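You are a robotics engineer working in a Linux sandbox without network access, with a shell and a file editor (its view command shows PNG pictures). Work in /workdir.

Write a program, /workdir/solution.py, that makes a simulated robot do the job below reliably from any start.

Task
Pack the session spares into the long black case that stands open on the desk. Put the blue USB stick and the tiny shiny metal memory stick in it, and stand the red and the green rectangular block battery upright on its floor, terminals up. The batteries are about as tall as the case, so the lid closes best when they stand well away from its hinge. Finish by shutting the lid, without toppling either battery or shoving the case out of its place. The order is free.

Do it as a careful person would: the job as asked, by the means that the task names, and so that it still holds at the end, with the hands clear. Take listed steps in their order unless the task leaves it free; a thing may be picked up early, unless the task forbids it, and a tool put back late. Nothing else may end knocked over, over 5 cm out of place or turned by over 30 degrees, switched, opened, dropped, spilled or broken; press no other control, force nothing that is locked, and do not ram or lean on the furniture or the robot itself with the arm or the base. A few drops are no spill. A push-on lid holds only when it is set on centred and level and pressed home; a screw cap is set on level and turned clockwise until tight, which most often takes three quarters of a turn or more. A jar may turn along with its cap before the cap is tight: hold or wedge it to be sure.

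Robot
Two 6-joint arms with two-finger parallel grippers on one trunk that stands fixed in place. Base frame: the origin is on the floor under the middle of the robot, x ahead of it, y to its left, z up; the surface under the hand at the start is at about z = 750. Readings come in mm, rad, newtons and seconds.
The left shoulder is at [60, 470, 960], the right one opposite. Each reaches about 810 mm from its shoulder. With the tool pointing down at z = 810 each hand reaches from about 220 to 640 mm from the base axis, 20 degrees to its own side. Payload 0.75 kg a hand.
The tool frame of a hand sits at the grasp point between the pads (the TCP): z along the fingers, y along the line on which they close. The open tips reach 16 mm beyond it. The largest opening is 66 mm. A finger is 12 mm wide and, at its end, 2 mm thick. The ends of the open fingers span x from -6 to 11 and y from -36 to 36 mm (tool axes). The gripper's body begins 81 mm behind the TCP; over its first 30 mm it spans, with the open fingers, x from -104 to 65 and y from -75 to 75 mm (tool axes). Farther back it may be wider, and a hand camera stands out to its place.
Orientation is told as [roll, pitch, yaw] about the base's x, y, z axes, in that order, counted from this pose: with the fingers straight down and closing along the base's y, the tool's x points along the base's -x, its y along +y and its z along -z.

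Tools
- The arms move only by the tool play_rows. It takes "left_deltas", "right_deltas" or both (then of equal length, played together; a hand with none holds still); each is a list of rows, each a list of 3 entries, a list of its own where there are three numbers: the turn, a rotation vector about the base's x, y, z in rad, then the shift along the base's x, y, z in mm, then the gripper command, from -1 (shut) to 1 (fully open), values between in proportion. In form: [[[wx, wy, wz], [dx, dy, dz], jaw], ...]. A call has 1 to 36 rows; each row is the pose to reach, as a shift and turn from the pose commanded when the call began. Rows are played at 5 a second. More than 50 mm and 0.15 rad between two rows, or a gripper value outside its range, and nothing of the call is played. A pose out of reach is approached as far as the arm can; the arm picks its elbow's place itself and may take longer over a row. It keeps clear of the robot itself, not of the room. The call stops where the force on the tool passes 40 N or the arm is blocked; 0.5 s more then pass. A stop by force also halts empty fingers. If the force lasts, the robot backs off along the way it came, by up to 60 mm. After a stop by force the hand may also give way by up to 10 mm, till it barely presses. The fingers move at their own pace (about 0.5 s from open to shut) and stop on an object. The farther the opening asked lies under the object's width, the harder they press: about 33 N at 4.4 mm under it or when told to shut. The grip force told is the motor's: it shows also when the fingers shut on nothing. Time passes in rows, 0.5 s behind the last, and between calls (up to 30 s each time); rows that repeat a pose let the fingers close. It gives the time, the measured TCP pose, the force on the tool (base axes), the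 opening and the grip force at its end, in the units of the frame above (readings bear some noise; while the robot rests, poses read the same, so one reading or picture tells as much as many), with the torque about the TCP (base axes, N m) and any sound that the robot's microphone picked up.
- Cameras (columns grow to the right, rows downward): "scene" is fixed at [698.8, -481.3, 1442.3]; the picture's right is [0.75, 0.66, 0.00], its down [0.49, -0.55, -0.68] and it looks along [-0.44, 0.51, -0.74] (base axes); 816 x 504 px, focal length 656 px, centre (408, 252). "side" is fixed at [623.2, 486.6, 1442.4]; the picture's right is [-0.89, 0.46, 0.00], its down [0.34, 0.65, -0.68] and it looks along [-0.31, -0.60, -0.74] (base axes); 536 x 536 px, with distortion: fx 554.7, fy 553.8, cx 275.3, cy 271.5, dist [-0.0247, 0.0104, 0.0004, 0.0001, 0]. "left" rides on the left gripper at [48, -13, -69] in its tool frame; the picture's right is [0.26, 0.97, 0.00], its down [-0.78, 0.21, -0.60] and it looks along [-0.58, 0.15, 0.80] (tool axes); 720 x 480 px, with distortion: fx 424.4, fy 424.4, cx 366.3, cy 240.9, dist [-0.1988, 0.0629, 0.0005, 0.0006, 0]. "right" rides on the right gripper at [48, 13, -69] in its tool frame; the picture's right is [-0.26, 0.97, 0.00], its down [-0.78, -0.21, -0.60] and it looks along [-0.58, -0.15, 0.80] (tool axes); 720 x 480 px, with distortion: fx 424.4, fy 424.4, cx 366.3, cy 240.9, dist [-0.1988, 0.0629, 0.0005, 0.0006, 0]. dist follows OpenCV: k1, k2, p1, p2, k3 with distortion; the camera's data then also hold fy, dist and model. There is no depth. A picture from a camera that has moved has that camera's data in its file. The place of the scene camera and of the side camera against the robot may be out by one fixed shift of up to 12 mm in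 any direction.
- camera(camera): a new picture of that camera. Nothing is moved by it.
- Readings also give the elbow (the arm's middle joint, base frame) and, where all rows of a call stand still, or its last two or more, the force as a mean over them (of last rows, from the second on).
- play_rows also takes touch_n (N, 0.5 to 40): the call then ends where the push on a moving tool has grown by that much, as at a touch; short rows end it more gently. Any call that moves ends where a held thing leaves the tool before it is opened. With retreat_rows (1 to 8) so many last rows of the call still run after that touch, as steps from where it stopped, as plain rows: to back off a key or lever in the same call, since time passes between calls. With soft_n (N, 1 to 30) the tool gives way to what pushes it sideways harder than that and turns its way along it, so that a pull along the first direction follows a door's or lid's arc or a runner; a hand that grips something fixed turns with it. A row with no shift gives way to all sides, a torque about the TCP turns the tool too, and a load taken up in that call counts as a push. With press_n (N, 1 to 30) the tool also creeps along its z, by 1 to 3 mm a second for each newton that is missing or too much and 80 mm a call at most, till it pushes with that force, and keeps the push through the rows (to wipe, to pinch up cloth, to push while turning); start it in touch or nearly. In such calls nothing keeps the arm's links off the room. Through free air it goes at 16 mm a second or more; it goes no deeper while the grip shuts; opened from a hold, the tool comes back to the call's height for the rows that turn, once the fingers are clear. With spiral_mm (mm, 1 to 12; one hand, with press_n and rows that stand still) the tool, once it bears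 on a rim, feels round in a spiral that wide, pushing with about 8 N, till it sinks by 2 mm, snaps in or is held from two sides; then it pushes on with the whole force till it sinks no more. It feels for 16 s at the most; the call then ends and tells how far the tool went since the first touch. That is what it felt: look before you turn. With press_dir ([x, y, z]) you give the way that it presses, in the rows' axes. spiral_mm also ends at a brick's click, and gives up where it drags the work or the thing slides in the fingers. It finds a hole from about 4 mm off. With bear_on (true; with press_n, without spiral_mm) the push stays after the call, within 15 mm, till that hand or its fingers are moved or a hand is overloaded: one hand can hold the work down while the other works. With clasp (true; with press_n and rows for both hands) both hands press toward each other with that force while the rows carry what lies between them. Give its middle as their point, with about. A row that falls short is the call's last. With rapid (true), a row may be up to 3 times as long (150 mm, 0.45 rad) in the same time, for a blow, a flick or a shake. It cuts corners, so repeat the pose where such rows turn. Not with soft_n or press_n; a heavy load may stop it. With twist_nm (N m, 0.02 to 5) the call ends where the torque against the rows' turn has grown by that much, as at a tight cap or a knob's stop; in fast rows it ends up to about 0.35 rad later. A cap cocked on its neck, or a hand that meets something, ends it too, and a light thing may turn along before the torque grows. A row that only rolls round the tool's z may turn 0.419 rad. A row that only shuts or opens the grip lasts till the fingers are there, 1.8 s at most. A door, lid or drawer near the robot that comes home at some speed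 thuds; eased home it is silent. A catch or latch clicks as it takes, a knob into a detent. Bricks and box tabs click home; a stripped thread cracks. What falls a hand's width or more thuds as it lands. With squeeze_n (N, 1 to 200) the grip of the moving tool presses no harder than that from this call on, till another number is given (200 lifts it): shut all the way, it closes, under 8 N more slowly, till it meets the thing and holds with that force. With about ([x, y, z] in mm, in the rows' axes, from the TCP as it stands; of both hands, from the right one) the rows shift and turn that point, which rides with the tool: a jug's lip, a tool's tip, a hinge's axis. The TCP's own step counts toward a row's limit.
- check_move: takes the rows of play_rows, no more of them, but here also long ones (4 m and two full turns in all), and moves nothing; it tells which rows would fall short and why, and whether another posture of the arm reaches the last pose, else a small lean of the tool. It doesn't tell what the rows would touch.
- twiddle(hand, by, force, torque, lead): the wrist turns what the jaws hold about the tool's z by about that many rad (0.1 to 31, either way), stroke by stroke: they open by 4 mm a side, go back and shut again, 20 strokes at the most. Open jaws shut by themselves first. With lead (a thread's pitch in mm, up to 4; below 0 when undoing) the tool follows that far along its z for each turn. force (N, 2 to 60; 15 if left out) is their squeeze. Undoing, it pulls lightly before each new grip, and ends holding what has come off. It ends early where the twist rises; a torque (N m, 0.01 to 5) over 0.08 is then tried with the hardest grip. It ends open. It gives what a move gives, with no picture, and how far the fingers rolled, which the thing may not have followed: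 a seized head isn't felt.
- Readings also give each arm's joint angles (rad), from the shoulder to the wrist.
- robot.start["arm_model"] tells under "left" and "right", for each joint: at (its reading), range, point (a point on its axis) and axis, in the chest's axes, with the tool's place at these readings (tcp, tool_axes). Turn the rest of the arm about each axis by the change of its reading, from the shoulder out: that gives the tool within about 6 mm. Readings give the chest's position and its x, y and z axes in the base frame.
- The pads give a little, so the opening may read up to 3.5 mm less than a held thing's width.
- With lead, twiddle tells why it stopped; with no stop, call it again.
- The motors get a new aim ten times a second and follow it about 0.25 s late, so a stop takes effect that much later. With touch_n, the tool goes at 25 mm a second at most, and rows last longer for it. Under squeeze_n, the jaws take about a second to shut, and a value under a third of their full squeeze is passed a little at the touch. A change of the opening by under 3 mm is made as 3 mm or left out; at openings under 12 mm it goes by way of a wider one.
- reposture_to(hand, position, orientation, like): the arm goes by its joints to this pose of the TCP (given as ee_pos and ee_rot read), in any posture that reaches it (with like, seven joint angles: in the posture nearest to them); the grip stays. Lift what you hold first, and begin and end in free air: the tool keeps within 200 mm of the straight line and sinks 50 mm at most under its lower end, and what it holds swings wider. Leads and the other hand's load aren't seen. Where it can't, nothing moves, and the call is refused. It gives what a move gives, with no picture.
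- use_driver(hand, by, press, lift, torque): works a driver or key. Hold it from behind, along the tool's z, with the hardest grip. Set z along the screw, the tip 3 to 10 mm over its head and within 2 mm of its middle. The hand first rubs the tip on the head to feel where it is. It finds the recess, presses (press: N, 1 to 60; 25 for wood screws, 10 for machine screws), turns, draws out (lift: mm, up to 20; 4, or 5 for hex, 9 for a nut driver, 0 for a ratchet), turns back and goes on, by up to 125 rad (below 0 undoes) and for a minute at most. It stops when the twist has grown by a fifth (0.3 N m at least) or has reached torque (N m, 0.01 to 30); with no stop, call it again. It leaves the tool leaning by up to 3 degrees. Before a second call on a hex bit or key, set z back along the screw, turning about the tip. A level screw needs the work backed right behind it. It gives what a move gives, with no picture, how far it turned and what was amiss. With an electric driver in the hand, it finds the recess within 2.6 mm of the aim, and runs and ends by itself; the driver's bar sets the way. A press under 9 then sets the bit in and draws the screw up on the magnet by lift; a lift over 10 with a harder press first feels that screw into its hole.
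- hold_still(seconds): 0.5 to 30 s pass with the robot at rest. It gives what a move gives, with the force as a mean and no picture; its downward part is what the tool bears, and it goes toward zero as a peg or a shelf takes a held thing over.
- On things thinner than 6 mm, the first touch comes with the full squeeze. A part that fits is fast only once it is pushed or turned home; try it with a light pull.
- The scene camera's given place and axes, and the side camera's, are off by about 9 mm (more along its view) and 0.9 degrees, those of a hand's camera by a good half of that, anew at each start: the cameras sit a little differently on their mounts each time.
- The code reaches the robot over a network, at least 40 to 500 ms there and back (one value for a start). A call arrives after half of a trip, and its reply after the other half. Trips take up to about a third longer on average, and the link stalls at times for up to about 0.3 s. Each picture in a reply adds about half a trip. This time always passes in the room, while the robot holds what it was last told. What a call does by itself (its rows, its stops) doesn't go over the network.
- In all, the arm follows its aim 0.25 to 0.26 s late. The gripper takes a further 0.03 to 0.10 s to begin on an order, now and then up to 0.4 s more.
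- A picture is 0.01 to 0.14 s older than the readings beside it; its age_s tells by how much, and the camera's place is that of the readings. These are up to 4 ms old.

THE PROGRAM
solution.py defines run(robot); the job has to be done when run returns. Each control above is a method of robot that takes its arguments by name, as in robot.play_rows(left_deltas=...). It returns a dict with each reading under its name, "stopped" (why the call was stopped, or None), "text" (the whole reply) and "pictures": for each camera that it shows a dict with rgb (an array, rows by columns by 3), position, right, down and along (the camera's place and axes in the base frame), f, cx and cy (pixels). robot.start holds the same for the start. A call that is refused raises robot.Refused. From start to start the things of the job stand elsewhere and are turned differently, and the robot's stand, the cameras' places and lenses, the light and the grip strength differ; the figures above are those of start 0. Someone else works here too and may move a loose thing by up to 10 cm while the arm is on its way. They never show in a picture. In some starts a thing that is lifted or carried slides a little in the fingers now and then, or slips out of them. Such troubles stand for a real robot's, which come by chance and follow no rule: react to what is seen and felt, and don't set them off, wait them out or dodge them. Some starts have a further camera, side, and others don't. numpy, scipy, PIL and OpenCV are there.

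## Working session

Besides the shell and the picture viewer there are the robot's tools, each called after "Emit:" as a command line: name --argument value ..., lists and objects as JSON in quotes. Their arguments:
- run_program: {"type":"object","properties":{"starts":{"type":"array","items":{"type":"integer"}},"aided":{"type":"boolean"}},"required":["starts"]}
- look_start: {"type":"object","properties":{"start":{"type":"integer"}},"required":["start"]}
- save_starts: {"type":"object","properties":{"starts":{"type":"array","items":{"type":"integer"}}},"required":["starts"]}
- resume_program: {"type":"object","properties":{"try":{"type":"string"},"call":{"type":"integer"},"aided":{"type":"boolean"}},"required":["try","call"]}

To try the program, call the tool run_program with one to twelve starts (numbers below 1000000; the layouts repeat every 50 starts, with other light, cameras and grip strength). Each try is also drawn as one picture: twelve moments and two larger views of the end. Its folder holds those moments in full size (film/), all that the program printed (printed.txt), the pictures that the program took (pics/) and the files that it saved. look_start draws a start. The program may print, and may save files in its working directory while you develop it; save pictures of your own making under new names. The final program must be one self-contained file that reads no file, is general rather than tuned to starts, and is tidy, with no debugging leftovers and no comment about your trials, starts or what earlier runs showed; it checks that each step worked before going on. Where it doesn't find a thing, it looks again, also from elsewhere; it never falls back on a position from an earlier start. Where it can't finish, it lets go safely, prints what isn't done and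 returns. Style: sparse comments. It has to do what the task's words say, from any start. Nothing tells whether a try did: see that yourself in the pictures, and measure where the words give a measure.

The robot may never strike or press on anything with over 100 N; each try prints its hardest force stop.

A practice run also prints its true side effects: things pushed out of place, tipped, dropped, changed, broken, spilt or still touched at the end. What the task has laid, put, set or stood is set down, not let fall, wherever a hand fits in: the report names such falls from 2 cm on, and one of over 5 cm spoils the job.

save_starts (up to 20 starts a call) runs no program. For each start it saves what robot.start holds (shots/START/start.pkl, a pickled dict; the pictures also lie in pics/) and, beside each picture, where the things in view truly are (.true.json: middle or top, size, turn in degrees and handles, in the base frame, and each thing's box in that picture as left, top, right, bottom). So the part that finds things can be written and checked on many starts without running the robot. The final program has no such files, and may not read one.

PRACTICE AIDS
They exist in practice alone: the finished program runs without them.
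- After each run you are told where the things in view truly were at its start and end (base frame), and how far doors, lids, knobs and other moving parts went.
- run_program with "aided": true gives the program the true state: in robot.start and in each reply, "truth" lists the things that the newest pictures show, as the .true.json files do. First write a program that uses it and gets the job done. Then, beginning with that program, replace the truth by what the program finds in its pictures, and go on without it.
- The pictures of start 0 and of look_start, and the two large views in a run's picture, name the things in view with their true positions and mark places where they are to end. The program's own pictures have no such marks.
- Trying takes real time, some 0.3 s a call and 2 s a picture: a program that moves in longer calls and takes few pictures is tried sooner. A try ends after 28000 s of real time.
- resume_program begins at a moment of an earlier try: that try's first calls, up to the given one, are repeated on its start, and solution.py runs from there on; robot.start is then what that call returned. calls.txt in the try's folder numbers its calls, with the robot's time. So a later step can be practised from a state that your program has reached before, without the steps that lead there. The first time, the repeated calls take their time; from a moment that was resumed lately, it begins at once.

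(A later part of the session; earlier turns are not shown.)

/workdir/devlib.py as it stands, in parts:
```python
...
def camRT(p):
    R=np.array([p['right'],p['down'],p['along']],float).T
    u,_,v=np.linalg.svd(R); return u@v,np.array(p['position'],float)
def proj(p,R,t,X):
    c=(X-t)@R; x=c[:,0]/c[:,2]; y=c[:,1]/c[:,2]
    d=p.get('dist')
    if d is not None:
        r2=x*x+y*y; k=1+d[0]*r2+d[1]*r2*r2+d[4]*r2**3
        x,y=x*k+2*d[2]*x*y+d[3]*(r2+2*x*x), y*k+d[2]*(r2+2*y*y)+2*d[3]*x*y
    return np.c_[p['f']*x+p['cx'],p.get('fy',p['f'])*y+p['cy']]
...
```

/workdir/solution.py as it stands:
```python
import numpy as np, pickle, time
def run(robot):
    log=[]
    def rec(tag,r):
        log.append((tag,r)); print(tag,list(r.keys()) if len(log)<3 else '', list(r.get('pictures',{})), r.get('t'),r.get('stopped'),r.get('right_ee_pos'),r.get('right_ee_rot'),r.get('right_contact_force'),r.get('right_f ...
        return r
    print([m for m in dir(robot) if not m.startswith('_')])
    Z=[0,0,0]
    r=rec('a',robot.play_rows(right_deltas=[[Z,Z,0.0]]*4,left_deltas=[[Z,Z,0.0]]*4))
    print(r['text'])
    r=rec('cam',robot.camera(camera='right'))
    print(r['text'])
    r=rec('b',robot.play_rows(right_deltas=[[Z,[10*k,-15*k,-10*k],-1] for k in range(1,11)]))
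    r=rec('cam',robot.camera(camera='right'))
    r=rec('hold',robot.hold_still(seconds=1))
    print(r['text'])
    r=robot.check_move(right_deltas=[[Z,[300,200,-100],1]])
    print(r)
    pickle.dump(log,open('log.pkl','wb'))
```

Emit:
run_program --starts '[0]' --aided true

```text
start 0: the program ran to its end; ended at 8 s after 6 calls; force stops 0; side effects: none; picture: runs/003_start0/film.png
truly, at the start (base frame, mm): usb stick middle [512.0, -162.0, 754.0], turned 153.0 degrees; microphone case inside top [430.0, 0.0, 755.0], turned -90.0 degrees; memory stick middle [412.0, -280.0, 752.0], turned 99.0 degrees; block battery middle [455.0, 146.0, 774.0], turned 19.0 degrees; block battery middle [533.0, 240.0, 774.0], turned -134.0 degrees; microphone case lid middle [505.0, 0.0, 848.0], turned to 115.0 degrees (shut 0.0, open 115.0); microphone case middle [430.0, 0.0, 776.0], turned -90.0 degrees; percussion shaker middle [665.0, 185.0, 805.0], turned -90.0 degrees; touch stylus middle [640.0, 50.0, 754.0], turned -85.0 degrees
truly, at the end (base frame, mm): usb stick middle [512.0, -162.0, 754.0], turned 153.0 degrees; microphone case inside top [430.0, 0.0, 755.0], turned -90.0 degrees; memory stick middle [412.0, -280.0, 752.0], turned 99.0 degrees; block battery middle [455.0, 146.0, 774.0], turned 19.0 degrees; block battery middle [533.0, 240.0, 774.0], turned -134.0 degrees; microphone case lid middle [505.0, 0.0, 848.0], turned to 115.0 degrees (shut 0.0, open 115.0); microphone case middle [430.0, 0.0, 776.0], turned -90.0 degrees; microfibre cloth middle [521.0, -549.0, 753.0], its own corners [[355.0, -379.0, 753.0], [353.0, -703.0, 754.0], [676.0, -711.0, 753.0], [678.0, -388.0, 755.0]], 100% lying open; yellow patch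 lead middle [730.0, -164.0, 769.0]; green patch lead middle [749.0, -266.0, 771.0]; headphone lead middle [774.0, -352.0, 786.0]; red patch lead middle [738.0, -87.0, 769.0]; touch stylus middle [640.0, 50.0, 754.0], turned -85.0 degrees; percussion shaker middle [665.0, 185.0, 805.0], turned -90.0 degrees
truly, parts that move: microphone case lid turns from 0 (shut) to 115 (open) degrees: 115 at the start, 115 to 115 on the way, 115 at the end
lder); short by 193.0 mm and 0.0 rad; no clear posture reaches the last pose from here)', 'truth': [{'name': 'usb stick', 'centre': [512.0, -162.0, 754.0], 'size': [58.0, 18.0, 9.0], 'yaw': 153.0, 'tilt': 0, 'foot_top_z': [750.0, 759.0]}, {'name': 'microphone case inside', 'top': [430.0, 0.0, 755.0], 'size': [210.0, 90.0], 'yaw': -90.0}, {'name': 'memory stick', 'centre': [412.0, -280.0, 752.0], 'size': [40.0, 12.0, 5.0], 'yaw': 99.0, 'tilt': 0, 'foot_top_z': [750.0, 755.0]}, {'name': 'block battery', 'centre': [455.0, 146.0, 774.0], 'size': [26.0, 18.0, 48.0], 'yaw': 19.0, 'tilt': 0, 'foot_top_z': [750.0, 798.0]}, {'name': 'block battery', 'centre': [533.0, 240.0, 774.0], 'size': [26.0, 18.0, 48.0], 'yaw': -134.0, 'tilt': 0, 'foot_top_z': [750.0, 798.0]}, {'name': 'microphone case lid', 'centre': [505.0, 0.0, 848.0], 'handles': [[526.0, 0.0, 894.0]], 'moves': 'turns', 'axis': [0.0, 1.0, 0.0], 'pivot': [480.0, 0.0, 802.0], 'now': 115.0, 'shut_open': [0.0, 115.0]}, {'name': 'microphone case', 'centre': [430.0, 0.0, 776.0], 'size': [220.0, 100.0, 52.0], 'yaw': -90.0, 'tilt': 0, 'foot_top_z': [750.0, 802.0]}, {'name': 'microfibre cloth', 'centre': [521.0, -549.0, 753.0], 'corners': [[676.0, -711.0, 753.0], [678.0, -388.0, 755.0], [355.0, -379.0, 753.0], [353.0, -703.0, 754.0]], 'top_z': 756.0, 'own_corners': [[355.0, -379.0, 753.0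], [353.0, -703.0, 754.0], [676.0, -711.0, 753.0], [678.0, -388.0, 755.0]], 'lies_open': 1.0}, {'name': 'yellow patch lead', 'centre': [730.0, -164.0, 769.0], 'corners': [[852.0, -188.0, 812.0], [852.0, -144.0, 812.0], [626.0, -136.0, 755.0], [628.0, -194.0, 752.0]], 'top_z': 813.0}, {'name': 'green patch lead', 'centre': [749.0, -266.0, 771.0], 'corners': [[852.0, -276.0, 812.0], [852.0, -232.0, 812.0], [656.0, -268.0, 752.0], [662.0, -307.0, 752.0]], 'top_z': 813.0}, {'name': 'headphone lead', 'centre': [774.0, -352.0, 786.0], 'corners': [[852.0, -278.0, 882.0], [760.0, -309.0, 763.0], [726.0, -405.0, 752.0], [809.0, -470.0, 770.0]], 'top_z': 883.0}, {'name': 'red patch lead', 'centre': [738.0, -87.0, 769.0], 'corners': [[852.0, -100.0, 812.0], [852.0, -56.0, 812.0], [638.0, -90.0, 752.0], [656.0, -144.0, 752.0]], 'top_z': 813.0}, {'name': 'touch stylus', 'centre': [640.0, 50.0, 754.0], 'size': [125.0, 10.0, 8.0], 'yaw': -85.0, 'tilt': 0, 'foot_top_z': [750.0, 758.0]}, {'name': 'percussion shaker', 'centre': [665.0, 185.0, 805.0], 'size': [44.0, 44.0, 110.0], 'yaw': -90.0, 'tilt': 0, 'foot_top_z': [750.0, 860.0]}], 'pictures': {}}
```

```bash
cd /workdir; ls -R runs/003_start0 | head -60; cut -c1-900 runs/003_start0/printed.txt; cat runs/003_start0/calls.txt | cut -c1-300
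```

```text
runs/003_start0:
calls.txt
film
film.png
log.pkl
pics
printed.txt
solution.py

runs/003_start0/film:
00_0s.png
01_0s.png
02_0s.png
03_5s.png
04_5s.png
05_5s.png
06_5s.png
07_5s.png
08_5s.png
09_8s.png
10_8s.png
11_8s.png

runs/003_start0/pics:
000_left.json
000_left.png
000_right.json
000_right.png
000_scene.json
000_scene.png
000_side.json
000_side.png
002_right.json
002_right.png
005_right.json
005_right.png
['Refused', 'start']
a ['stopped', 'text', 't', 'left_ee_pos', 'left_ee_rot', 'left_contact_force', 'left_mean force', 'left_wrist_torque', 'left_finger_gap', 'left_gripper_force', 'left_joint angles', 'left_elbow', 'right_ee_pos', 'right_ee_rot', 'right_contact_force', 'right_mean force', 'right_wrist_torque', 'right_finger_gap', 'right_gripper_force', 'right_joint angles', 'right_elbow', "left joints allow a turn about the tool's z of", "right joints allow a turn about the tool's z of", 'chest position', 'chest axes', 'truth', 'pictures'] [] 1.7 None [333.6, -116.9, 999.2] [-0.009, 0.009, 0.002] [-5.6, -5.3, -3.9] 32.9
t: 1.7
left_ee_pos: [324.1, 142.7, 1032.3]
left_ee_rot: [0.009, 0.007, -0.002]
left_contact_force: [-2.1, 2.1, -2.1]
left_mean force: [-1.5, 2.33, -2.25]
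left_wrist_torque: [-0.29, -0.19, -0.03]
left_finger_gap: 32.9
left_gripper_force: 0.0
left_joint angles: [0.892, 0.218, 0.0, 1.379, 0.0, 1.557, 0.89]
left_elbow: [136.9, 373.8, 1240.0]
right_ee_pos: [333.6, -116.9, 999.2]
right_ee_rot: [-0.009, 0.009, 0.002]
right_contact_force: [-5.6, -5.3, -3.9]
right_mean force: [-4.39, -4.2, -2.92]
right_wrist_torque: [0.29, -0.28, -0.02]
right_finger_gap: 32.9
right_gripper_force: 0.1
right_joint angles: [0.911, 0.318, 0.0, 1.344, 0.003, 1.492, 0.908]
right_elbow: [152.0, -350.8, 1226.0]
left joints allow a turn about the tool's z of: [3.84, -2.094]
right joints allow a turn about the tool's z of: [2.094, -3.84]
chest position: [-0.1, -0.3, 960.0]
chest axes: [[1.0, 0.0, 0.0], [0.0, 1.0, 0.0], [0.0, 0.0, 1.0]]
cam ['stopped', 'text', 'taken', 'truth', 'pictures'] ['right'] None None None None None None
taken
b  [] 5.0 None [432.6, -266.6, 907.0] [0.004, -0.005, 0.003] [3.3, 1.7, 6.1] 0.0
cam  ['right'] None None None None None None
hold  [] 7.2 None [432.6, -267.4, 905.6] [0.004, -0.003, 0.002] [-0.6, 0.3, 4.7] 0.0
t: 7.2
left_ee_pos: [324.0, 142.7, 1032.4]
left_ee_rot: [0.011, 0.007, -0.002]
left_contact_force: [-0.5, 2.6, -1.5]
left_mean force: [-1.23, 1.53, -1.11]
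left_wrist_torque: [-0.15, -0.14, -0.03]
left_finger_gap: 32.9
left_gripper_force: 0.0
left_joint angles: [0.892, 0.218, 0.0, 1.379, 0.0, 1.559, 0.89]
left_elbow: [136.9, 373.8, 1240.0]
right_ee_pos: [432.6, -267.4, 905.6]
right_ee_rot: [0.004, -0.003, 0.002]
right_contact_force: [-0.6, 0.3, 4.7]
right_mean force: [-0.17, 0.35, 4.82]
right_wrist_torque: [-0.23, 0.25, 0.0]
right_finger_gap: 0.0
right_gripper_force: 25.9
right_joint angles: [0.497, 0.314, 0.0, 1.674, 0.002, 1.15, 0.494]
right_elbow: [191.0, -399.1, 1227.1]
chest position: [-0.1, -0.3, 960.0]
chest axes: [[1.0, 0.0, 0.0], [0.0, 1.0, 0.0], [0.0, 0.0, 1.0]]
{'stopped': None, 'text': 'right hand would fall short: row 1 (row 1: joint 2 at its end (1 is at the shoulder); short by 193.0 mm and 0.0 rad; no clear posture reaches the last pose from here)', 'right hand would fall short': 'row 1 (row 1: joint 2 at its end (1 is at the shoulder); short by 193.0 mm and 0.0 rad; no clear posture reaches the last pose from here)', 'truth': [{'name': 'usb stick', 'centre': [512.0, -162.0, 754.0], 'size': [58.0, 18.0, 9.0], 'yaw': 153.0, 'tilt': 0, 'foot_top_z': [750.0, 759.0]}, {'name': 'microphone case inside', 'top': [430.0, 0.0, 755.0], 'size': [210.0, 90.0], 'yaw': -90.0}, {'name': 'memory stick', 'centre': [412.0, -280.0, 752.0], 'size': [40.0, 12.0, 5.0], 'yaw': 99.0, 'tilt': 0, 'foot_top_z': [750.0, 755.0]}, {'name': 'block battery', 'centre': [455.0, 146.0, 774.0], 'size': [26.0, 18.0, 48.0], 'yaw': 19.0, 'tilt': 0, 'foot_top_z': [750.0, 798.0]},
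1 1.7 s play_rows
2 2.0 s camera
3 5.0 s play_rows
4 5.3 s camera
5 7.2 s hold_still
6 7.6 s check_move
```

```bash
cd /workdir; cat > exp_base.py <<'E'
import numpy as np, pickle
from scipy.spatial.transform import Rotation as Rot
DOWN=np.diag([-1.,1,-1])
def rv(w): return Rot.from_rotvec(w).as_matrix()
def lg(R): return Rot.from_matrix(R).as_rotvec()
def att(yaw,tx=0,ty=0): return rv(np.radians([tx,ty,0]))@rv([0,0,np.radians(yaw)])@DOWN
class X:
    def __init__(s,robot):
        s.r=robot; s.last=robot.start; s.jaw={'left':1,'right':1}; s.log=[]
    def pose(s,h): return np.array(s.last[h+'_ee_pos']),Rot.from_euler('xyz',s.last[h+'_ee_rot']).as_matrix()@DOWN
    def go(s,h,p,R=None,jaw=None,step=30,hold=1,**kw):
        p0,R0=s.pose(h); d=np.array(p)-p0; w=lg(R@R0.T) if R is not None else np.zeros(3)
        if jaw is not None: s.jaw[h]=jaw
        n=int(max(2,np.ceil(np.linalg.norm(d)/step),np.ceil(np.linalg.norm(w)/0.13)))
        rows=[[list(w*k/n),list(d*k/n),s.jaw[h]] for k in list(range(1,n+1))+[n]*hold]
        s.last=s.r.play_rows(**{h+'_deltas':rows},**kw)
        s.log.append(('move',{k:v for k,v in s.last.items() if k!='text'}))
        if s.last['stopped']: print('stopped',s.last['stopped'])
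        return s.last
    def rel(s,h,d,w=(0,0,0),**kw):
        p,R=s.pose(h); return s.go(h,p+d,rv(w)@R,**kw)
    def pic(s,c):
        r=s.r.camera(camera=c); s.log.append(('pic',c,r['pictures'][c],r.get('truth'),{k:v for k,v in s.last.items() if k not in('pictures','truth','text')})); return r
    def save(s): pickle.dump((s.r.start,s.log),open('log.pkl','wb'))
    def show(s,h,tag=''):
        l=s.last; print(tag,l['t'],l[h+'_ee_pos'],l[h+'_ee_rot'],l[h+'_contact_force'],l.get(h+'_mean force'),l[h+'_finger_gap'],l['stopped'])
E
cat > e1.py <<'E'
def run(robot):
    x=X(robot)
    c=[t for t in robot.start['truth'] if t['name']=='microphone case'][0]['centre']
    for h,sg in(('right',-1),('left',1)):
        p0,R0=x.pose(h)
        x.pic(h)
        P=[(0,180,960,0,0,0,1),(0,180,960,0,0,0,0),(0,180,960,0,0,0,-1),(0,180,960,0,0,0,-.5),(0,180,960,0,0,0,.5),(40,260,900,0,0,0,1),(40,260,850,0,0,0,1),(40,260,825,40,0,0,1),(40,260,850,-40,0,0,1),
           (40,260,900,-90,0,0,1),(40,260,900,-135,0,0,1),(60,240,950,-180,0,0,1),(60,160,960,-180,0,0,1),(60,160,960,-90,0,0,1),(0,60,960,-90,20,0,1),(0,60,960,-45,0,0,1),(-40,60,960,0,0,0,1),(40,120,960,0,0,-20,1),(40,220,900,0,-20,0,1),(40,220,900,0,0,15,1),(100,250,900,30,0,0,1),(-40,260,900,0,0,0,1),(0,180,960,0,0,0,1)]
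        for dx,dy,z,yaw,tx,ty,j in P:
            x.go(h,[c[0]+dx,c[1]+sg*dy,z],att(sg*yaw,sg*tx,ty),jaw=j,hold=2); x.show(h,str((dx,dy,z,yaw,tx,ty)))
            x.pic(h)
            if yaw in(-90,-180) and dy==160: x.pic('scene'); x.pic('side')
        x.go(h,[300,sg*330,1000],R0)
    x.pic('scene'); x.pic('side')
    x.save()
E
cat exp_base.py e1.py > solution.py
```

```text
(no output)
```

Emit:
run_program --starts '[0,3,5]' --aided true

```text
start 0: the program ran to its end; ended at 134 s after 106 calls; force stops 0; side effects: none; picture: runs/004_start0/film.png
truly, at the start (base frame, mm): usb stick middle [512.0, -162.0, 754.0], turned 153.0 degrees; microphone case inside top [430.0, 0.0, 755.0], turned -90.0 degrees; memory stick middle [412.0, -280.0, 752.0], turned 99.0 degrees; block battery middle [455.0, 146.0, 774.0], turned 19.0 degrees; block battery middle [533.0, 240.0, 774.0], turned -134.0 degrees; microphone case lid middle [505.0, 0.0, 848.0], turned to 115.0 degrees (shut 0.0, open 115.0); microphone case middle [430.0, 0.0, 776.0], turned -90.0 degrees; percussion shaker middle [665.0, 185.0, 805.0], turned -90.0 degrees; touch stylus middle [640.0, 50.0, 754.0], turned -85.0 degrees
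truly, at the end (base frame, mm): usb stick middle [512.0, -162.0, 754.0], turned 153.0 degrees; microphone case inside top [430.0, 0.0, 755.0], turned -90.0 degrees; memory stick middle [412.0, -280.0, 752.0], turned 99.0 degrees; block battery middle [455.0, 146.0, 774.0], turned 19.0 degrees; block battery middle [533.0, 240.0, 774.0], turned -134.0 degrees; microphone case lid middle [505.0, 0.0, 848.0], turned to 115.0 degrees (shut 0.0, open 115.0); microfibre cloth middle [521.0, -549.0, 753.0], its own corners [[355.0, -379.0, 753.0], [353.0, -703.0, 754.0], [676.0, -711.0, 753.0], [678.0, -388.0, 755.0]], 100% lying open; microphone case middle [430.0, 0.0, 776.0], turned -90.0 degrees; cassette middle [655.0, 290.0, 755.0], turned -96.0 degrees; percussion shaker middle [665.0, 185.0, 805.0], turned -90.0 degrees; cassette middle [670.0, 420.0, 755.0], turned -86.0 degrees
truly, parts that move: microphone case lid turns from 0 (shut) to 115 (open) degrees: 115 at the start, 115 to 115 on the way, 115 at the end; disc write button slides from 0 (shut) to 2 (open) mm: -0 at the start, -0 to -0 on the way, -0 at the end; tape stop key slides from 0 (shut) to 4 (open) mm: -0 at the start, -0 to -0 on the way, -0 at the end
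3.65] 0.0 None
(0, 180, 960, 0, 0, 0) 75.7 [430.3, 179.1, 960.4] [-0.002, -0.002, -0.002] [-8.7, 6.3, -1.1] [-9.31, 7.07, -1.02] 15.9 None
(0, 180, 960, 0, 0, 0) 77.7 [430.8, 179.6, 960.3] [0.0, -0.003, -0.002] [-5.3, 4.3, -0.8] [-5.88, 4.68, -0.63] 48.8 None
(40, 260, 900, 0, 0, 0) 80.2 [469.4, 260.0, 903.8] [-0.002, -0.002, -0.002] [1.8, -2.2, 5.5] [1.88, -1.41, 5.19] 65.9 None
(40, 260, 850, 0, 0, 0) 82.2 [470.6, 259.7, 849.1] [-0.002, -0.003, -0.002] [2.9, -1.3, 5.6] [1.89, -1.31, 4.77] 65.9 None
(40, 260, 825, 40, 0, 0) 85.1 [468.7, 260.8, 823.9] [0.01, 0.004, 0.7] [0.0, 0.8, 4.6] [-2.68, 1.82, 3.9] 65.9 None
(40, 260, 850, -40, 0, 0) 89.1 [465.0, 262.4, 833.4] [-0.022, 0.04, -0.691] [-2.0, 1.9, -6.7] [0.09, -0.14, -7.65] 65.9 None
(40, 260, 900, -90, 0, 0) 92.2 [472.0, 258.7, 896.9] [-0.035, -0.023, -1.576] [0.1, -1.7, -8.3] [0.53, -0.61, -7.81] 65.9 None
(40, 260, 900, -135, 0, 0) 95.3 [473.2, 259.1, 904.3] [0.003, -0.037, -2.347] [9.6, -3.8, -4.5] [10.72, -5.04, -3.4] 65.9 None
(60, 240, 950, -180, 0, 0) 98.4 [490.1, 240.3, 962.6] [0.033, -0.007, 3.133] [-6.5, 3.9, 0.9] [-14.94, 7.92, -3.65] 65.9 None
(60, 160, 960, -180, 0, 0) 100.9 [490.1, 160.2, 959.3] [0.002, 0.009, 3.139] [-19.2, 13.0, -5.9] [-17.3, 12.42, -4.54] 65.9 None
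(60, 160, 960, -90, 0, 0) 106.0 [490.7, 159.3, 960.1] [-0.009, 0.019, -1.576] [-14.1, 10.1, -3.5] [-13.64, 9.82, -2.85] 65.9 None
(0, 60, 960, -90, 20, 0) 108.8 [453.2, 97.5, 956.9] [-0.005, 0.227, -1.578] [-2.3, 2.0, 0.8] None 65.9 None
(0, 60, 960, -45, 0, 0) 111.9 [430.7, 60.9, 941.9] [0.021, 0.047, -0.78] [22.8, -25.0, 5.1] [23.05, -25.03, 3.83] 65.9 None
(-40, 60, 960, 0, 0, 0) 115.0 [389.7, 58.9, 962.3] [0.028, -0.024, 0.003] [17.9, -22.9, 3.9] [17.53, -21.73, 3.88] 65.9 None
(40, 120, 960, 0, 0, -20) 117.5 [468.7, 118.4, 961.2] [0.004, -0.345, -0.011] [14.9, -17.5, 1.1] [14.84, -15.88, 1.34] 65.9 None
(40, 220, 900, 0, -20, 0) 120.0 [469.7, 220.9, 908.2] [-0.372, -0.005, 0.03] [12.3, -6.3, -1.7] [12.39, -6.04, -2.04] 65.9 None
(40, 220, 900, 0, 0, 15) 122.5 [468.8, 221.8, 910.3] [-0.009, 0.249, -0.01] [-18.7, 9.3, -2.4] [-15.9, 9.01, -1.53] 65.9 None
(100, 250, 900, 30, 0, 0) 125.1 [530.3, 247.3, 901.6] [0.002, 0.0, 0.513] [-6.4, 2.1, 1.2] [-2.74, 1.33, 3.19] 65.9 None
(-40, 260, 900, 0, 0, 0) 127.8 [390.9, 262.7, 889.8] [0.012, 0.023, 0.018] [13.9, -9.1, -2.0] [12.93, -7.62, -2.01] 65.9 None
(0, 180, 960, 0, 0, 0) 130.4 [429.0, 180.9, 969.1] [-0.012, -0.019, -0.009] [-13.6, 11.5, -5.0] [-11.7, 9.92, -3.59] 65.9 None

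start 3: the program ran to its end; ended at 121 s after 106 calls; force stops 0; side effects: none; picture: runs/004_start3/film.png
truly, at the start (base frame, mm): usb stick middle [473.0, -170.0, 754.0], turned 60.0 degrees; microphone case inside top [430.0, 0.0, 755.0], turned -90.0 degrees; memory stick middle [460.0, -312.0, 752.0], turned -115.0 degrees; block battery middle [372.0, 228.0, 774.0], turned 94.0 degrees; block battery middle [565.0, 188.0, 774.0], turned 3.0 degrees; microphone case lid middle [505.0, 0.0, 848.0], turned to 115.0 degrees (shut 0.0, open 115.0); microphone case middle [430.0, 0.0, 776.0], turned -90.0 degrees; percussion shaker middle [665.0, 185.0, 805.0], turned -90.0 degrees; cassette middle [655.0, 290.0, 755.0], turned -96.0 degrees; touch stylus middle [640.0, 50.0, 754.0], turned -85.0 degrees; screen cleaning pad middle [735.0, 70.0, 764.0], turned -98.0 degrees; rechargeable battery middle [750.0, 239.0, 761.0], turned 0.0 degrees; cassette middle [670.0, 420.0, 755.0], turned -86.0 degrees
truly, at the end (base frame, mm): usb stick middle [473.0, -170.0, 754.0], turned 60.0 degrees; microphone case inside top [430.0, 0.0, 755.0], turned -90.0 degrees; memory stick middle [460.0, -312.0, 752.0], turned -115.0 degrees; block battery middle [372.0, 228.0, 774.0], turned 94.0 degrees; block battery middle [565.0, 188.0, 774.0], turned 3.0 degrees; microphone case lid middle [505.0, 0.0, 848.0], turned to 115.0 degrees (shut 0.0, open 115.0); microfibre cloth middle [521.0, -549.0, 753.0], its own corners [[355.0, -379.0, 753.0], [353.0, -703.0, 754.0], [676.0, -711.0, 753.0], [678.0, -388.0, 755.0]], 100% lying open; microphone case middle [430.0, 0.0, 776.0], turned -90.0 degrees; cassette middle [655.0, 290.0, 755.0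], turned -96.0 degrees; percussion shaker middle [665.0, 185.0, 805.0], turned -90.0 degrees
truly, parts that move: microphone case lid turns from 0 (shut) to 115 (open) degrees: 115 at the start, 115 to 115 on the way, 115 at the end; disc write button slides from 0 (shut) to 2 (open) mm: -0 at the start, -0 to -0 on the way, -0 at the end; tape play key slides from 0 (shut) to 4 (open) mm: -0 at the start, -0 to -0 on the way, -0 at the end; tape stop key slides from 0 (shut) to 4 (open) mm: -0 at the start, -0 to -0 on the way, -0 at the end
] 0.0 None
(0, 180, 960, 0, 0, 0) 67.6 [429.7, 180.6, 955.4] [0.005, 0.009, 0.0] [7.4, -5.4, 1.6] [9.57, -7.78, 3.98] 15.9 None
(0, 180, 960, 0, 0, 0) 69.5 [429.2, 180.5, 955.4] [0.004, 0.011, 0.002] [6.9, -6.5, 1.0] [7.68, -6.41, 0.32] 48.8 None
(40, 260, 900, 0, 0, 0) 71.7 [469.8, 258.2, 909.3] [-0.01, -0.014, -0.002] [8.5, -4.9, 4.2] [7.98, -4.6, 3.92] 65.9 None
(40, 260, 850, 0, 0, 0) 73.6 [469.5, 260.0, 855.2] [-0.011, -0.009, 0.002] [-2.6, 0.6, 3.6] [0.71, -0.83, 4.96] 65.9 None
(40, 260, 825, 40, 0, 0) 76.2 [470.7, 261.2, 824.3] [0.005, 0.0, 0.698] [1.3, -0.3, 5.9] [2.01, -1.13, 5.58] 65.9 None
(40, 260, 850, -40, 0, 0) 79.9 [462.2, 263.7, 828.2] [-0.016, 0.047, -0.697] [0.5, -0.4, -9.3] [-0.61, 0.12, -9.19] 65.9 None
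(40, 260, 900, -90, 0, 0) 82.8 [473.1, 258.2, 898.4] [-0.038, -0.024, -1.569] [-1.9, 0.5, -9.8] [-1.23, -0.19, -9.54] 65.9 None
(40, 260, 900, -135, 0, 0) 85.6 [473.7, 258.6, 906.0] [0.007, -0.04, -2.356] [13.7, -7.7, -2.0] [15.72, -8.04, -2.3] 65.9 None
(60, 240, 950, -180, 0, 0) 88.5 [490.7, 240.8, 962.0] [0.035, -0.004, -3.135] [-15.6, 8.6, -4.5] [-18.33, 9.99, -4.94] 65.9 None
(60, 160, 960, -180, 0, 0) 90.5 [489.3, 160.5, 959.3] [0.0, 0.002, 3.127] [-22.8, 17.1, -6.3] [-20.34, 15.14, -6.13] 65.9 None
(60, 160, 960, -90, 0, 0) 95.2 [491.1, 160.0, 961.1] [-0.007, 0.024, -1.571] [-17.4, 13.2, -3.9] [-15.39, 11.74, -3.38] 65.9 None
(0, 60, 960, -90, 20, 0) 97.6 [453.8, 98.6, 958.0] [-0.007, 0.227, -1.578] [-10.6, 12.5, -2.4] None 65.9 None
(0, 60, 960, -45, 0, 0) 100.5 [430.9, 60.5, 939.9] [0.025, 0.042, -0.779] [25.6, -27.8, 4.6] [25.28, -28.0, 4.82] 65.9 None
(-40, 60, 960, 0, 0, 0) 103.3 [389.9, 60.1, 962.7] [0.033, -0.023, 0.0] [19.1, -24.9, 5.2] [20.07, -24.27, 4.42] 65.9 None
(40, 120, 960, 0, 0, -20) 105.6 [468.0, 117.7, 961.2] [-0.009, -0.346, -0.002] [17.1, -19.8, 1.6] [16.94, -18.1, 1.8] 65.9 None
(40, 220, 900, 0, -20, 0) 107.8 [471.5, 221.8, 910.8] [-0.366, -0.007, 0.019] [13.1, -6.6, -1.6] [13.05, -6.5, -1.59] 65.9 None
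(40, 220, 900, 0, 0, 15) 110.1 [467.1, 222.2, 907.7] [-0.012, 0.25, -0.009] [-21.6, 12.1, -2.4] [-18.85, 10.75, -2.08] 65.9 None
(100, 250, 900, 30, 0, 0) 112.6 [527.8, 250.0, 900.2] [0.014, 0.004, 0.518] [-20.4, 9.1, -1.7] [-19.09, 8.92, -0.97] 65.9 None
(-40, 260, 900, 0, 0, 0) 115.0 [393.0, 260.9, 892.0] [0.002, 0.018, 0.009] [15.2, -10.7, -2.1] [14.46, -8.68, -1.99] 65.9 None
(0, 180, 960, 0, 0, 0) 117.3 [427.7, 179.9, 968.0] [-0.011, -0.021, -0.002] [-14.4, 13.1, -5.6] [-14.18, 11.92, -4.5] 65.9 None

start 5: the program ran to its end; ended at 160 s after 106 calls; force stops 0; side effects: none; picture: runs/004_start5/film.png
truly, at the start (base frame, mm): usb stick middle [410.0, -332.0, 754.0], turned 130.0 degrees; microphone case inside top [380.0, 0.0, 755.0], turned -90.0 degrees; memory stick middle [499.0, -284.0, 752.0], turned -99.0 degrees; block battery middle [342.0, 163.0, 774.0], turned 143.0 degrees; block battery middle [435.0, 150.0, 774.0], turned 96.0 degrees; microphone case lid middle [455.0, 0.0, 848.0], turned to 115.0 degrees (shut 0.0, open 115.0); microphone case middle [380.0, 0.0, 776.0], turned -90.0 degrees; yellow patch lead middle [680.0, -164.0, 769.0]; percussion shaker middle [615.0, 185.0, 805.0], turned -90.0 degrees; touch stylus middle [590.0, 49.0, 754.0], turned -85.0 degrees; red patch lead middle [688.0, -87.0, 769.0]; green patch lead middle [699.0, -266.0, 771.0]; cassette middle [605.0, 290.0, 755.0], turned -96.0 degrees; headphone lead middle [724.0, -352.0, 786.0]
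truly, at the end (base frame, mm): usb stick middle [410.0, -332.0, 754.0], turned 130.0 degrees; microphone case inside top [380.0, 0.0, 755.0], turned -90.0 degrees; memory stick middle [499.0, -284.0, 752.0], turned -99.0 degrees; block battery middle [342.0, 163.0, 774.0], turned 143.0 degrees; block battery middle [435.0, 150.0, 774.0], turned 96.0 degrees; microphone case lid middle [455.0, 0.0, 848.0], turned to 115.0 degrees (shut 0.0, open 115.0); microfibre cloth middle [470.0, -549.0, 753.0], its own corners [[305.0, -380.0, 753.0], [303.0, -703.0, 754.0], [626.0, -711.0, 753.0], [628.0, -388.0, 755.0]], 100% lying open; cassette middle [605.0, 290.0, 755.0], turned -96.0 degrees; percussion shaker middle [615.0, 185.0, 805.0], turned -90.0 degrees; microphone case middle [380.0, 0.0, 776.0], turned -90.0 degrees; mug middle [625.0, 570.0, 797.0], turned 50.0 degrees
truly, parts that move: microphone case lid turns from 0 (shut) to 115 (open) degrees: 115 at the start, 115 to 115 on the way, 115 at the end; disc write button slides from 0 (shut) to 2 (open) mm: -0 at the start, -0 to -0 on the way, -0 at the end; tape stop key slides from 0 (shut) to 4 (open) mm: -0 at the start, -0 to -0 on the way, -0 at the end; lead test button slides from 0 (shut) to 2 (open) mm: -0 at the start, -0 to -0 on the way, -0 at the end
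0, 180, 960, 0, 0, 0) 89.1 [379.7, 180.9, 957.1] [0.002, 0.002, 0.005] [-8.3, 8.5, -3.1] [-8.67, 8.13, -2.95] 16.0 None
(0, 180, 960, 0, 0, 0) 91.6 [380.0, 180.0, 959.5] [0.002, 0.002, 0.001] [-6.1, 5.6, -1.9] [-9.4, 9.14, -4.07] 49.0 None
(40, 260, 900, 0, 0, 0) 94.6 [422.3, 255.9, 906.8] [-0.009, -0.009, 0.002] [3.4, -3.2, 6.8] [3.22, -2.58, 6.32] 65.9 None
(40, 260, 850, 0, 0, 0) 97.2 [418.8, 262.3, 848.9] [-0.004, 0.0, 0.0] [2.8, -1.9, 5.8] [3.37, -3.03, 5.76] 65.9 None
(40, 260, 825, 40, 0, 0) 100.6 [419.6, 260.5, 824.7] [0.011, 0.0, 0.696] [-0.8, 0.6, 4.0] [0.21, 0.61, 5.18] 65.9 None
(40, 260, 850, -40, 0, 0) 105.1 [413.9, 263.3, 832.5] [-0.018, 0.043, -0.7] [-2.7, 1.2, -9.5] [-3.02, 1.43, -9.14] 65.9 None
(40, 260, 900, -90, 0, 0) 108.5 [421.8, 258.4, 899.5] [-0.033, -0.023, -1.565] [-2.3, 1.8, -9.8] [-2.71, 1.18, -9.38] 65.9 None
(40, 260, 900, -135, 0, 0) 112.0 [422.4, 258.1, 903.9] [0.002, -0.037, -2.36] [4.2, -1.9, -6.3] [6.17, -3.28, -5.44] 65.9 None
(60, 240, 950, -180, 0, 0) 115.5 [441.8, 240.5, 959.6] [0.032, -0.005, -3.136] [-16.0, 9.0, -5.9] [-15.37, 9.44, -5.0] 65.9 None
(60, 160, 960, -180, 0, 0) 118.2 [440.1, 160.6, 960.2] [0.002, 0.0, 3.136] [-17.6, 14.2, -6.3] [-15.96, 13.1, -5.51] 65.9 None
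(60, 160, 960, -90, 0, 0) 124.6 [439.6, 159.6, 958.7] [-0.005, 0.024, -1.578] [-10.0, 7.8, -1.1] [-10.3, 9.07, -2.15] 65.9 None
(0, 60, 960, -90, 20, 0) 128.9 [381.3, 61.3, 959.8] [0.0, 0.355, -1.572] [-8.8, 14.3, -2.7] [-9.31, 14.22, -2.56] 65.9 None
(0, 60, 960, -45, 0, 0) 132.6 [379.1, 56.7, 943.8] [0.019, 0.033, -0.787] [16.1, -21.2, 2.2] [16.84, -23.02, 3.26] 65.9 None
(-40, 60, 960, 0, 0, 0) 136.1 [341.1, 60.7, 962.4] [0.028, -0.021, 0.007] [13.6, -19.0, 2.7] [14.04, -20.45, 3.08] 65.9 None
(40, 120, 960, 0, 0, -20) 138.9 [420.1, 116.5, 962.3] [-0.001, -0.342, -0.011] [10.8, -14.9, 1.2] [12.39, -16.45, 1.64] 65.9 None
(40, 220, 900, 0, -20, 0) 142.1 [422.3, 222.3, 909.2] [-0.367, -0.011, 0.021] [10.0, -5.6, 0.0] [10.87, -6.16, -0.61] 65.9 None
(40, 220, 900, 0, 0, 15) 145.0 [414.3, 222.5, 903.8] [-0.009, 0.258, 0.0] [-16.9, 9.9, -3.6] [-15.26, 9.55, -2.34] 65.9 None
(100, 250, 900, 30, 0, 0) 148.3 [476.2, 249.2, 898.6] [0.017, 0.007, 0.516] [-15.2, 7.0, -2.0] [-11.81, 5.97, -0.97] 65.9 None
(-40, 260, 900, 0, 0, 0) 151.4 [346.4, 263.6, 895.1] [-0.002, 0.009, 0.007] [13.2, -9.3, -1.0] [12.61, -8.48, -0.47] 65.9 None
(0, 180, 960, 0, 0, 0) 154.6 [380.0, 177.4, 966.7] [-0.01, -0.014, -0.002] [-13.6, 12.3, -5.4] [-11.7, 11.45, -4.88] 65.9 None
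```

```bash
cd /workdir; ls runs; cat runs/*_start0/printed.txt | tail -48 | head -24
```

```text
003_start0
004_start0
004_start3
004_start5
chest axes: [[1.0, 0.0, 0.0], [0.0, 1.0, 0.0], [0.0, 0.0, 1.0]]
{'stopped': None, 'text': 'right hand would fall short: row 1 (row 1: joint 2 at its end (1 is at the shoulder); short by 193.0 mm and 0.0 rad; no clear posture reaches the last pose from here)', 'right hand would fall short': 'row 1 (row 1: joint 2 at its end (1 is at the shoulder); short by 193.0 mm and 0.0 rad; no clear posture reaches the last pose from here)', 'truth': [{'name': 'usb stick', 'centre': [512.0, -162.0, 754.0], 'size': [58.0, 18.0, 9.0], 'yaw': 153.0, 'tilt': 0, 'foot_top_z': [750.0, 759.0]}, {'name': 'microphone case inside', 'top': [430.0, 0.0, 755.0], 'size': [210.0, 90.0], 'yaw': -90.0}, {'name': 'memory stick', 'centre': [412.0, -280.0, 752.0], 'size': [40.0, 12.0, 5.0], 'yaw': 99.0, 'tilt': 0, 'foot_top_z': [750.0, 755.0]}, {'name': 'block battery', 'centre': [455.0, 146.0, 774.0], 'size': [26.0, 18.0, 48.0], 'yaw': 19.0, 'tilt': 0, 'foot_top_z': [750.0, 798.0]}, {'name': 'block battery', 'centre': [533.0, 240.0, 774.0], 'size': [26.0, 18.0, 48.0], 'yaw': -134.0, 'tilt': 0, 'foot_top_z': [750.0, 798.0]}, {'name': 'microphone case lid', 'centre': [505.0, 0.0, 848.0], 'handles': [[526.0, 0.0, 894.0]], 'moves': 'turns', 'axis': [0.0, 1.0, 0.0], 'pivot': [480.0, 0.0, 802.0], 'now': 115.0, 'shut_open': [0.0, 115.0]}, {'name': 'microphone case', 'centre': [430.0, 0.0, 776.0], 'size': [220.0, 100.0, 52.0], 'yaw': -90.0, 'tilt': 0, 'foot_top_z': [750.0, 802.0]}, {'name': 'microfibre cloth', 'centre': [521.0, -549.0, 753.0], 'corners': [[676.0, -711.0, 753.0], [678.0, -388.0, 755.0], [355.0, -379.0, 753.0], [353.0, -703.0, 754.0]], 'top_z': 756.0, 'own_corners':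 [[355.0, -379.0, 753.0], [353.0, -703.0, 754.0], [676.0, -711.0, 753.0], [678.0, -388.0, 755.0]], 'lies_open': 1.0}, {'name': 'yellow patch lead', 'centre': [730.0, -164.0, 769.0], 'corners': [[852.0, -188.0, 812.0], [852.0, -144.0, 812.0], [626.0, -136.0, 755.0], [628.0, -194.0, 752.0]], 'top_z': 813.0}, {'name': 'green patch lead', 'centre': [749.0, -266.0, 771.0], 'corners': [[852.0, -276.0, 812.0], [852.0, -232.0, 812.0], [656.0, -268.0, 752.0], [662.0, -307.0, 752.0]], 'top_z': 813.0}, {'name': 'headphone lead', 'centre': [774.0, -352.0, 786.0], 'corners': [[852.0, -278.0, 882.0], [760.0, -309.0, 763.0], [726.0, -405.0, 752.0], [809.0, -470.0, 770.0]], 'top_z': 883.0}, {'name': 'red patch lead', 'centre': [738.0, -87.0, 769.0], 'corners': [[852.0, -100.0, 812.0], [852.0, -56.0, 812.0], [638.0, -90.0, 752.0], [656.0, -144.0, 752.0]], 'top_z': 813.0}, {'name': 'touch stylus', 'centre': [640.0, 50.0, 754.0], 'size': [125.0, 10.0, 8.0], 'yaw': -85.0, 'tilt': 0, 'foot_top_z': [750.0, 758.0]}, {'name': 'percussion shaker', 'centre': [665.0, 185.0, 805.0], 'size': [44.0, 44.0, 110.0], 'yaw': -90.0, 'tilt': 0, 'foot_top_z': [750.0, 860.0]}], 'pictures': {}}
(0, 180, 960, 0, 0, 0) 2.6 [426.7, -181.6, 962.8] [0.003, 0.004, 0.003] [-6.2, -3.7, 0.5] [-9.15, -7.15, -1.06] 65.9 None
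(0, 180, 960, 0, 0, 0) 4.7 [430.1, -179.8, 959.2] [0.004, 0.005, 0.0] [-13.5, -11.1, -3.1] [-14.28, -10.47, -3.12] 32.9 None
(0, 180, 960, 0, 0, 0) 6.8 [431.7, -179.8, 959.4] [0.002, -0.004, 0.002] [-3.2, -2.9, -0.5] [-3.41, -3.66, 0.43] 0.0 None
(0, 180, 960, 0, 0, 0) 9.2 [431.7, -179.6, 959.4] [0.002, -0.003, -0.006] [1.6, 0.4, 1.0] [-1.34, -1.58, 0.57] 15.9 None
(0, 180, 960, 0, 0, 0) 11.3 [431.4, -179.7, 959.1] [0.002, -0.002, 0.0] [5.1, 4.1, 2.1] [5.22, 3.88, 2.19] 48.8 None
(40, 260, 900, 0, 0, 0) 13.7 [467.4, -258.6, 906.9] [0.005, -0.007, 0.004] [0.4, -0.1, 4.8] [2.93, 2.14, 5.21] 65.9 None
(40, 260, 850, 0, 0, 0) 15.8 [469.9, -260.2, 849.6] [0.0, 0.002, 0.0] [3.1, 1.9, 5.3] [3.35, 2.29, 5.32] 65.9 None
(40, 260, 825, 40, 0, 0) 18.6 [469.9, -261.6, 825.0] [-0.011, -0.005, -0.704] [2.6, 0.3, 4.8] [0.66, -0.19, 5.08] 65.9 None
(40, 260, 850, -40, 0, 0) 22.6 [463.4, -261.5, 831.1] [0.025, 0.046, 0.701] [-3.6, -0.4, -7.3] [-0.77, 0.19, -8.17] 65.9 None
(40, 260, 900, -90, 0, 0) 25.6 [472.4, -259.4, 898.7] [0.03, -0.026, 1.567] [-3.0, -0.3, -8.9] [-1.93, -0.3, -8.87] 65.9 None
(40, 260, 900, -135, 0, 0) 28.6 [473.5, -259.6, 902.8] [-0.002, -0.037, 2.358] [9.0, 4.8, -4.5] [8.62, 4.48, -4.69] 65.9 None
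(60, 240, 950, -180, 0, 0) 31.7 [490.3, -239.8, 963.6] [-0.035, -0.002, 3.142] [-17.3, -9.0, -5.2] [-17.46, -9.79, -5.34] 65.9 None
(60, 160, 960, -180, 0, 0) 34.0 [489.8, -160.5, 959.4] [-0.002, 0.002, -3.136] [-19.8, -16.6, -7.0] [-19.3, -14.12, -6.22] 65.9 None
(60, 160, 960, -90, 0, 0) 39.2 [491.4, -159.9, 959.3] [0.01, 0.026, 1.575] [-8.9, -7.2, -1.5] [-12.76, -9.46, -3.06] 65.9 None
(0, 60, 960, -90, 20, 0) 42.1 [454.2, -97.1, 960.8] [-0.007, 0.211, 1.572] [3.8, 3.3, 3.9] None 65.9 None
(0, 60, 960, -45, 0, 0) 45.2 [430.4, -62.1, 939.5] [-0.004, 0.054, 0.779] [24.6, 26.1, 5.1] [24.2, 26.01, 4.88] 65.9 None
(-40, 60, 960, 0, 0, 0) 48.3 [389.4, -58.5, 962.3] [-0.036, -0.018, 0.004] [17.9, 23.5, 5.1] [18.42, 23.26, 4.97] 65.9 None
(40, 120, 960, 0, 0, -20) 50.7 [468.7, -118.0, 960.5] [0.008, -0.347, 0.007] [15.5, 17.9, 1.7] [15.47, 16.49, 1.86] 65.9 None
(40, 220, 900, 0, -20, 0) 53.2 [469.2, -221.5, 907.0] [0.359, -0.007, -0.023] [14.1, 7.3, -1.9] [14.68, 6.96, -1.77] 65.9 None
(40, 220, 900, 0, 0, 15) 55.7 [469.9, -223.0, 910.6] [0.016, 0.253, 0.007] [-19.9, -11.1, -3.7] [-17.73, -9.91, -2.8] 65.9 None
(100, 250, 900, 30, 0, 0) 58.3 [528.9, -247.6, 901.6] [-0.012, -0.002, -0.517] [-7.9, -3.3, 2.1] [-3.87, -1.79, 3.04] 65.9 None
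(-40, 260, 900, 0, 0, 0) 61.0 [392.2, -262.6, 891.9] [-0.005, 0.019, -0.01] [13.9, 8.4, -1.0] [13.29, 7.91, -1.3] 65.9 None
```

```bash
cd /workdir; cat > mlog.py <<'E'
import pickle,sys,cv2,numpy as np
st,log=pickle.load(open(sys.argv[1]+'/log.pkl','rb'))
pics=[l for l in log if l[0]=='pic']
n=int(sys.argv[2]); sc=float(sys.argv[3]); ims=[]
for i in sys.argv[4:]:
    im=pics[int(i)][2]['rgb'][:,:,::-1].copy()
    im=cv2.resize(im,(int(720*sc),int(480*sc)),interpolation=cv2.INTER_AREA)
    cv2.putText(im,i,(5,25),0,0.8,(0,255,255),2); ims.append(im)
while len(ims)%n: ims.append(ims[0]*0)
cv2.imwrite('dev/m.png',np.vstack([np.hstack(ims[k:k+n]) for k in range(0,len(ims),n)]))
E
python3 mlog.py runs/004_start0 3 0.75 1 2 3 7 8 10 12 13 16
```

```text
(no output)
```

View /workdir/dev/m.png

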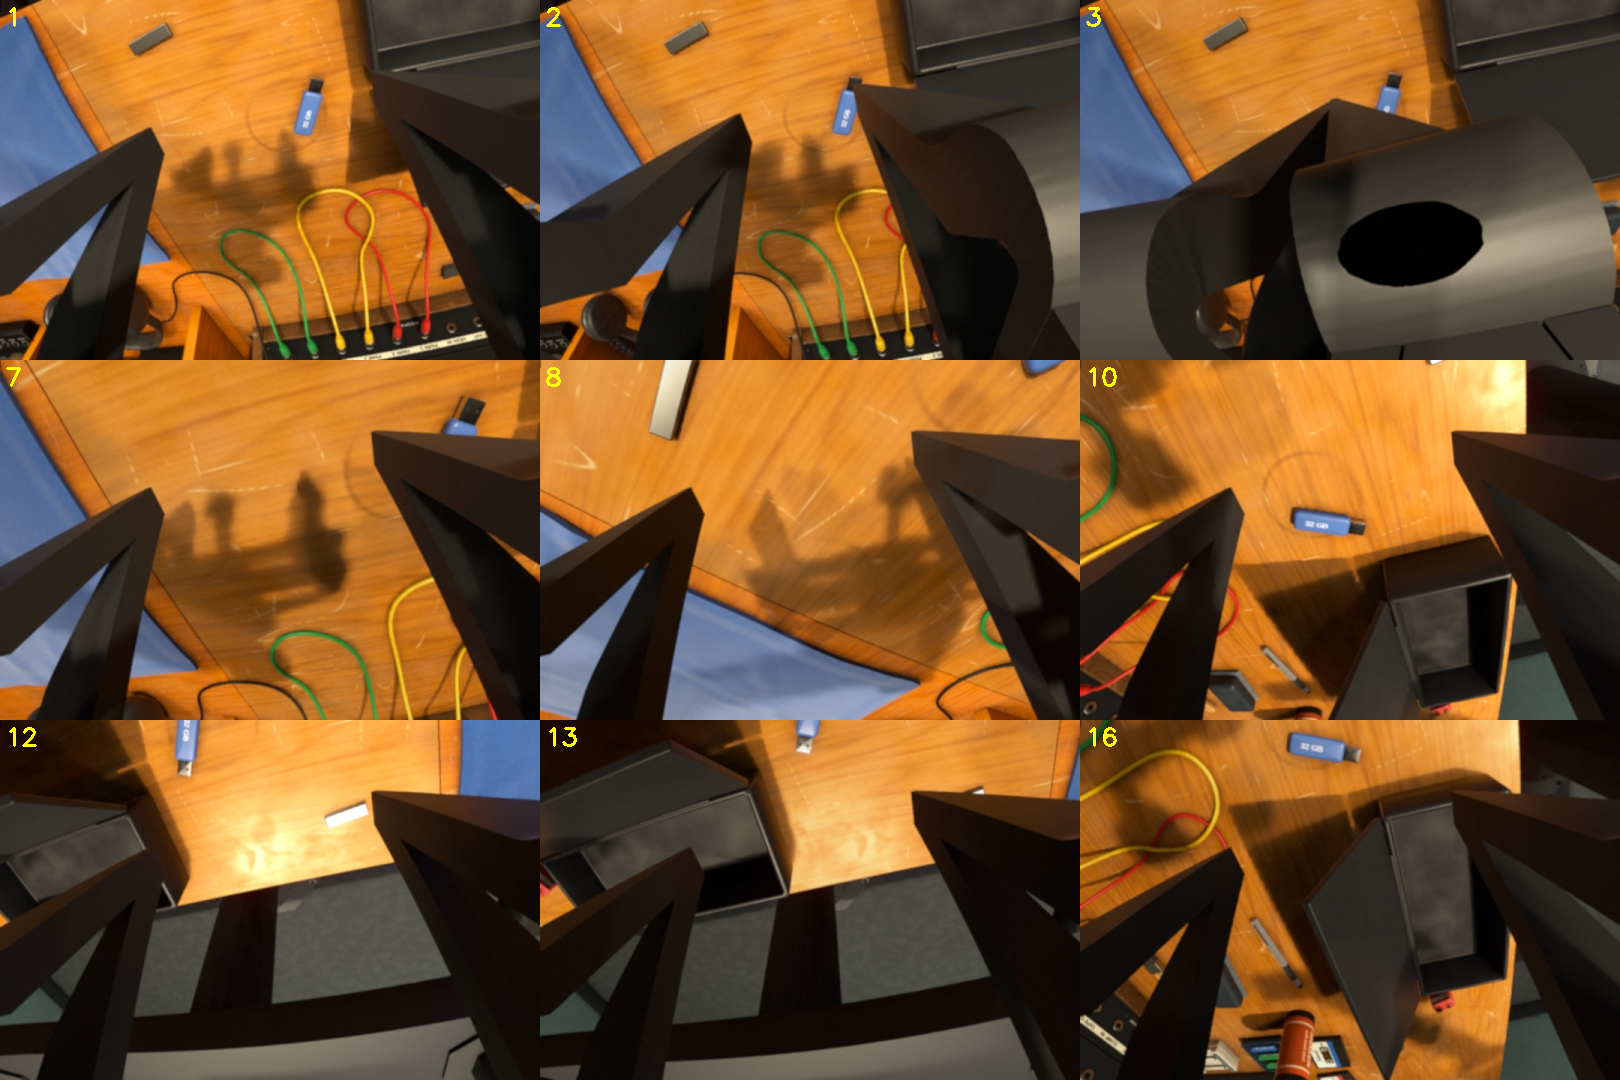

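```bash
cd /workdir; python3 - <<'E'
import pickle,cv2,numpy as np
def L(r): 
    st,log=pickle.load(open(r+'/log.pkl','rb')); return [l for l in log if l[0]=='pic']
P=L('runs/004_start0'); print([(i,p[1]) for i,p in enumerate(P) if p[1] in('scene','side')])
def g(im,k=.55): return (255*(im/255.)**k).astype(np.uint8)[:,:,::-1]
a=g(P[4][2]['rgb']); b=g(P[7][2]['rgb'])
Q=L('runs/004_start5')
c=cv2.resize(g(P[7][2]['rgb'][150:270,130:310]),None,fx=4,fy=4,interpolation=cv2.INTER_CUBIC)
d=cv2.resize(g(P[7][2]['rgb'][70:190,470:650]),None,fx=4,fy=4,interpolation=cv2.INTER_CUBIC)
cv2.imwrite('dev/m.png',np.vstack([np.hstack([a,b]),np.hstack([c,d])]))
ims=[]
for R in(P,L('runs/004_start3'),Q):
  for i in (14,17):
    p=R[i][2]; 
    from devlib import *
    Rc,t=camRT(p); u=proj(p,Rc,t,np.array([R[i][4]['right_ee_pos']])+[0,0,70])[0].astype(int)
    im=cv2.copyMakeBorder(g(p['rgb'],.45),200,200,200,200,0)[u[1]+200-120:u[1]+200+120,u[0]+200-130:u[0]+200+130]
    ims.append(cv2.resize(im,None,fx=2,fy=2,interpolation=cv2.INTER_CUBIC))
cv2.imwrite('dev/m2.png',np.vstack([np.hstack(ims[0::2]),np.hstack(ims[1::2])]))
E
```

```text
[(14, 'scene'), (15, 'side'), (17, 'scene'), (18, 'side'), (42, 'scene'), (43, 'side'), (45, 'scene'), (46, 'side'), (56, 'scene'), (57, 'side')]
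```

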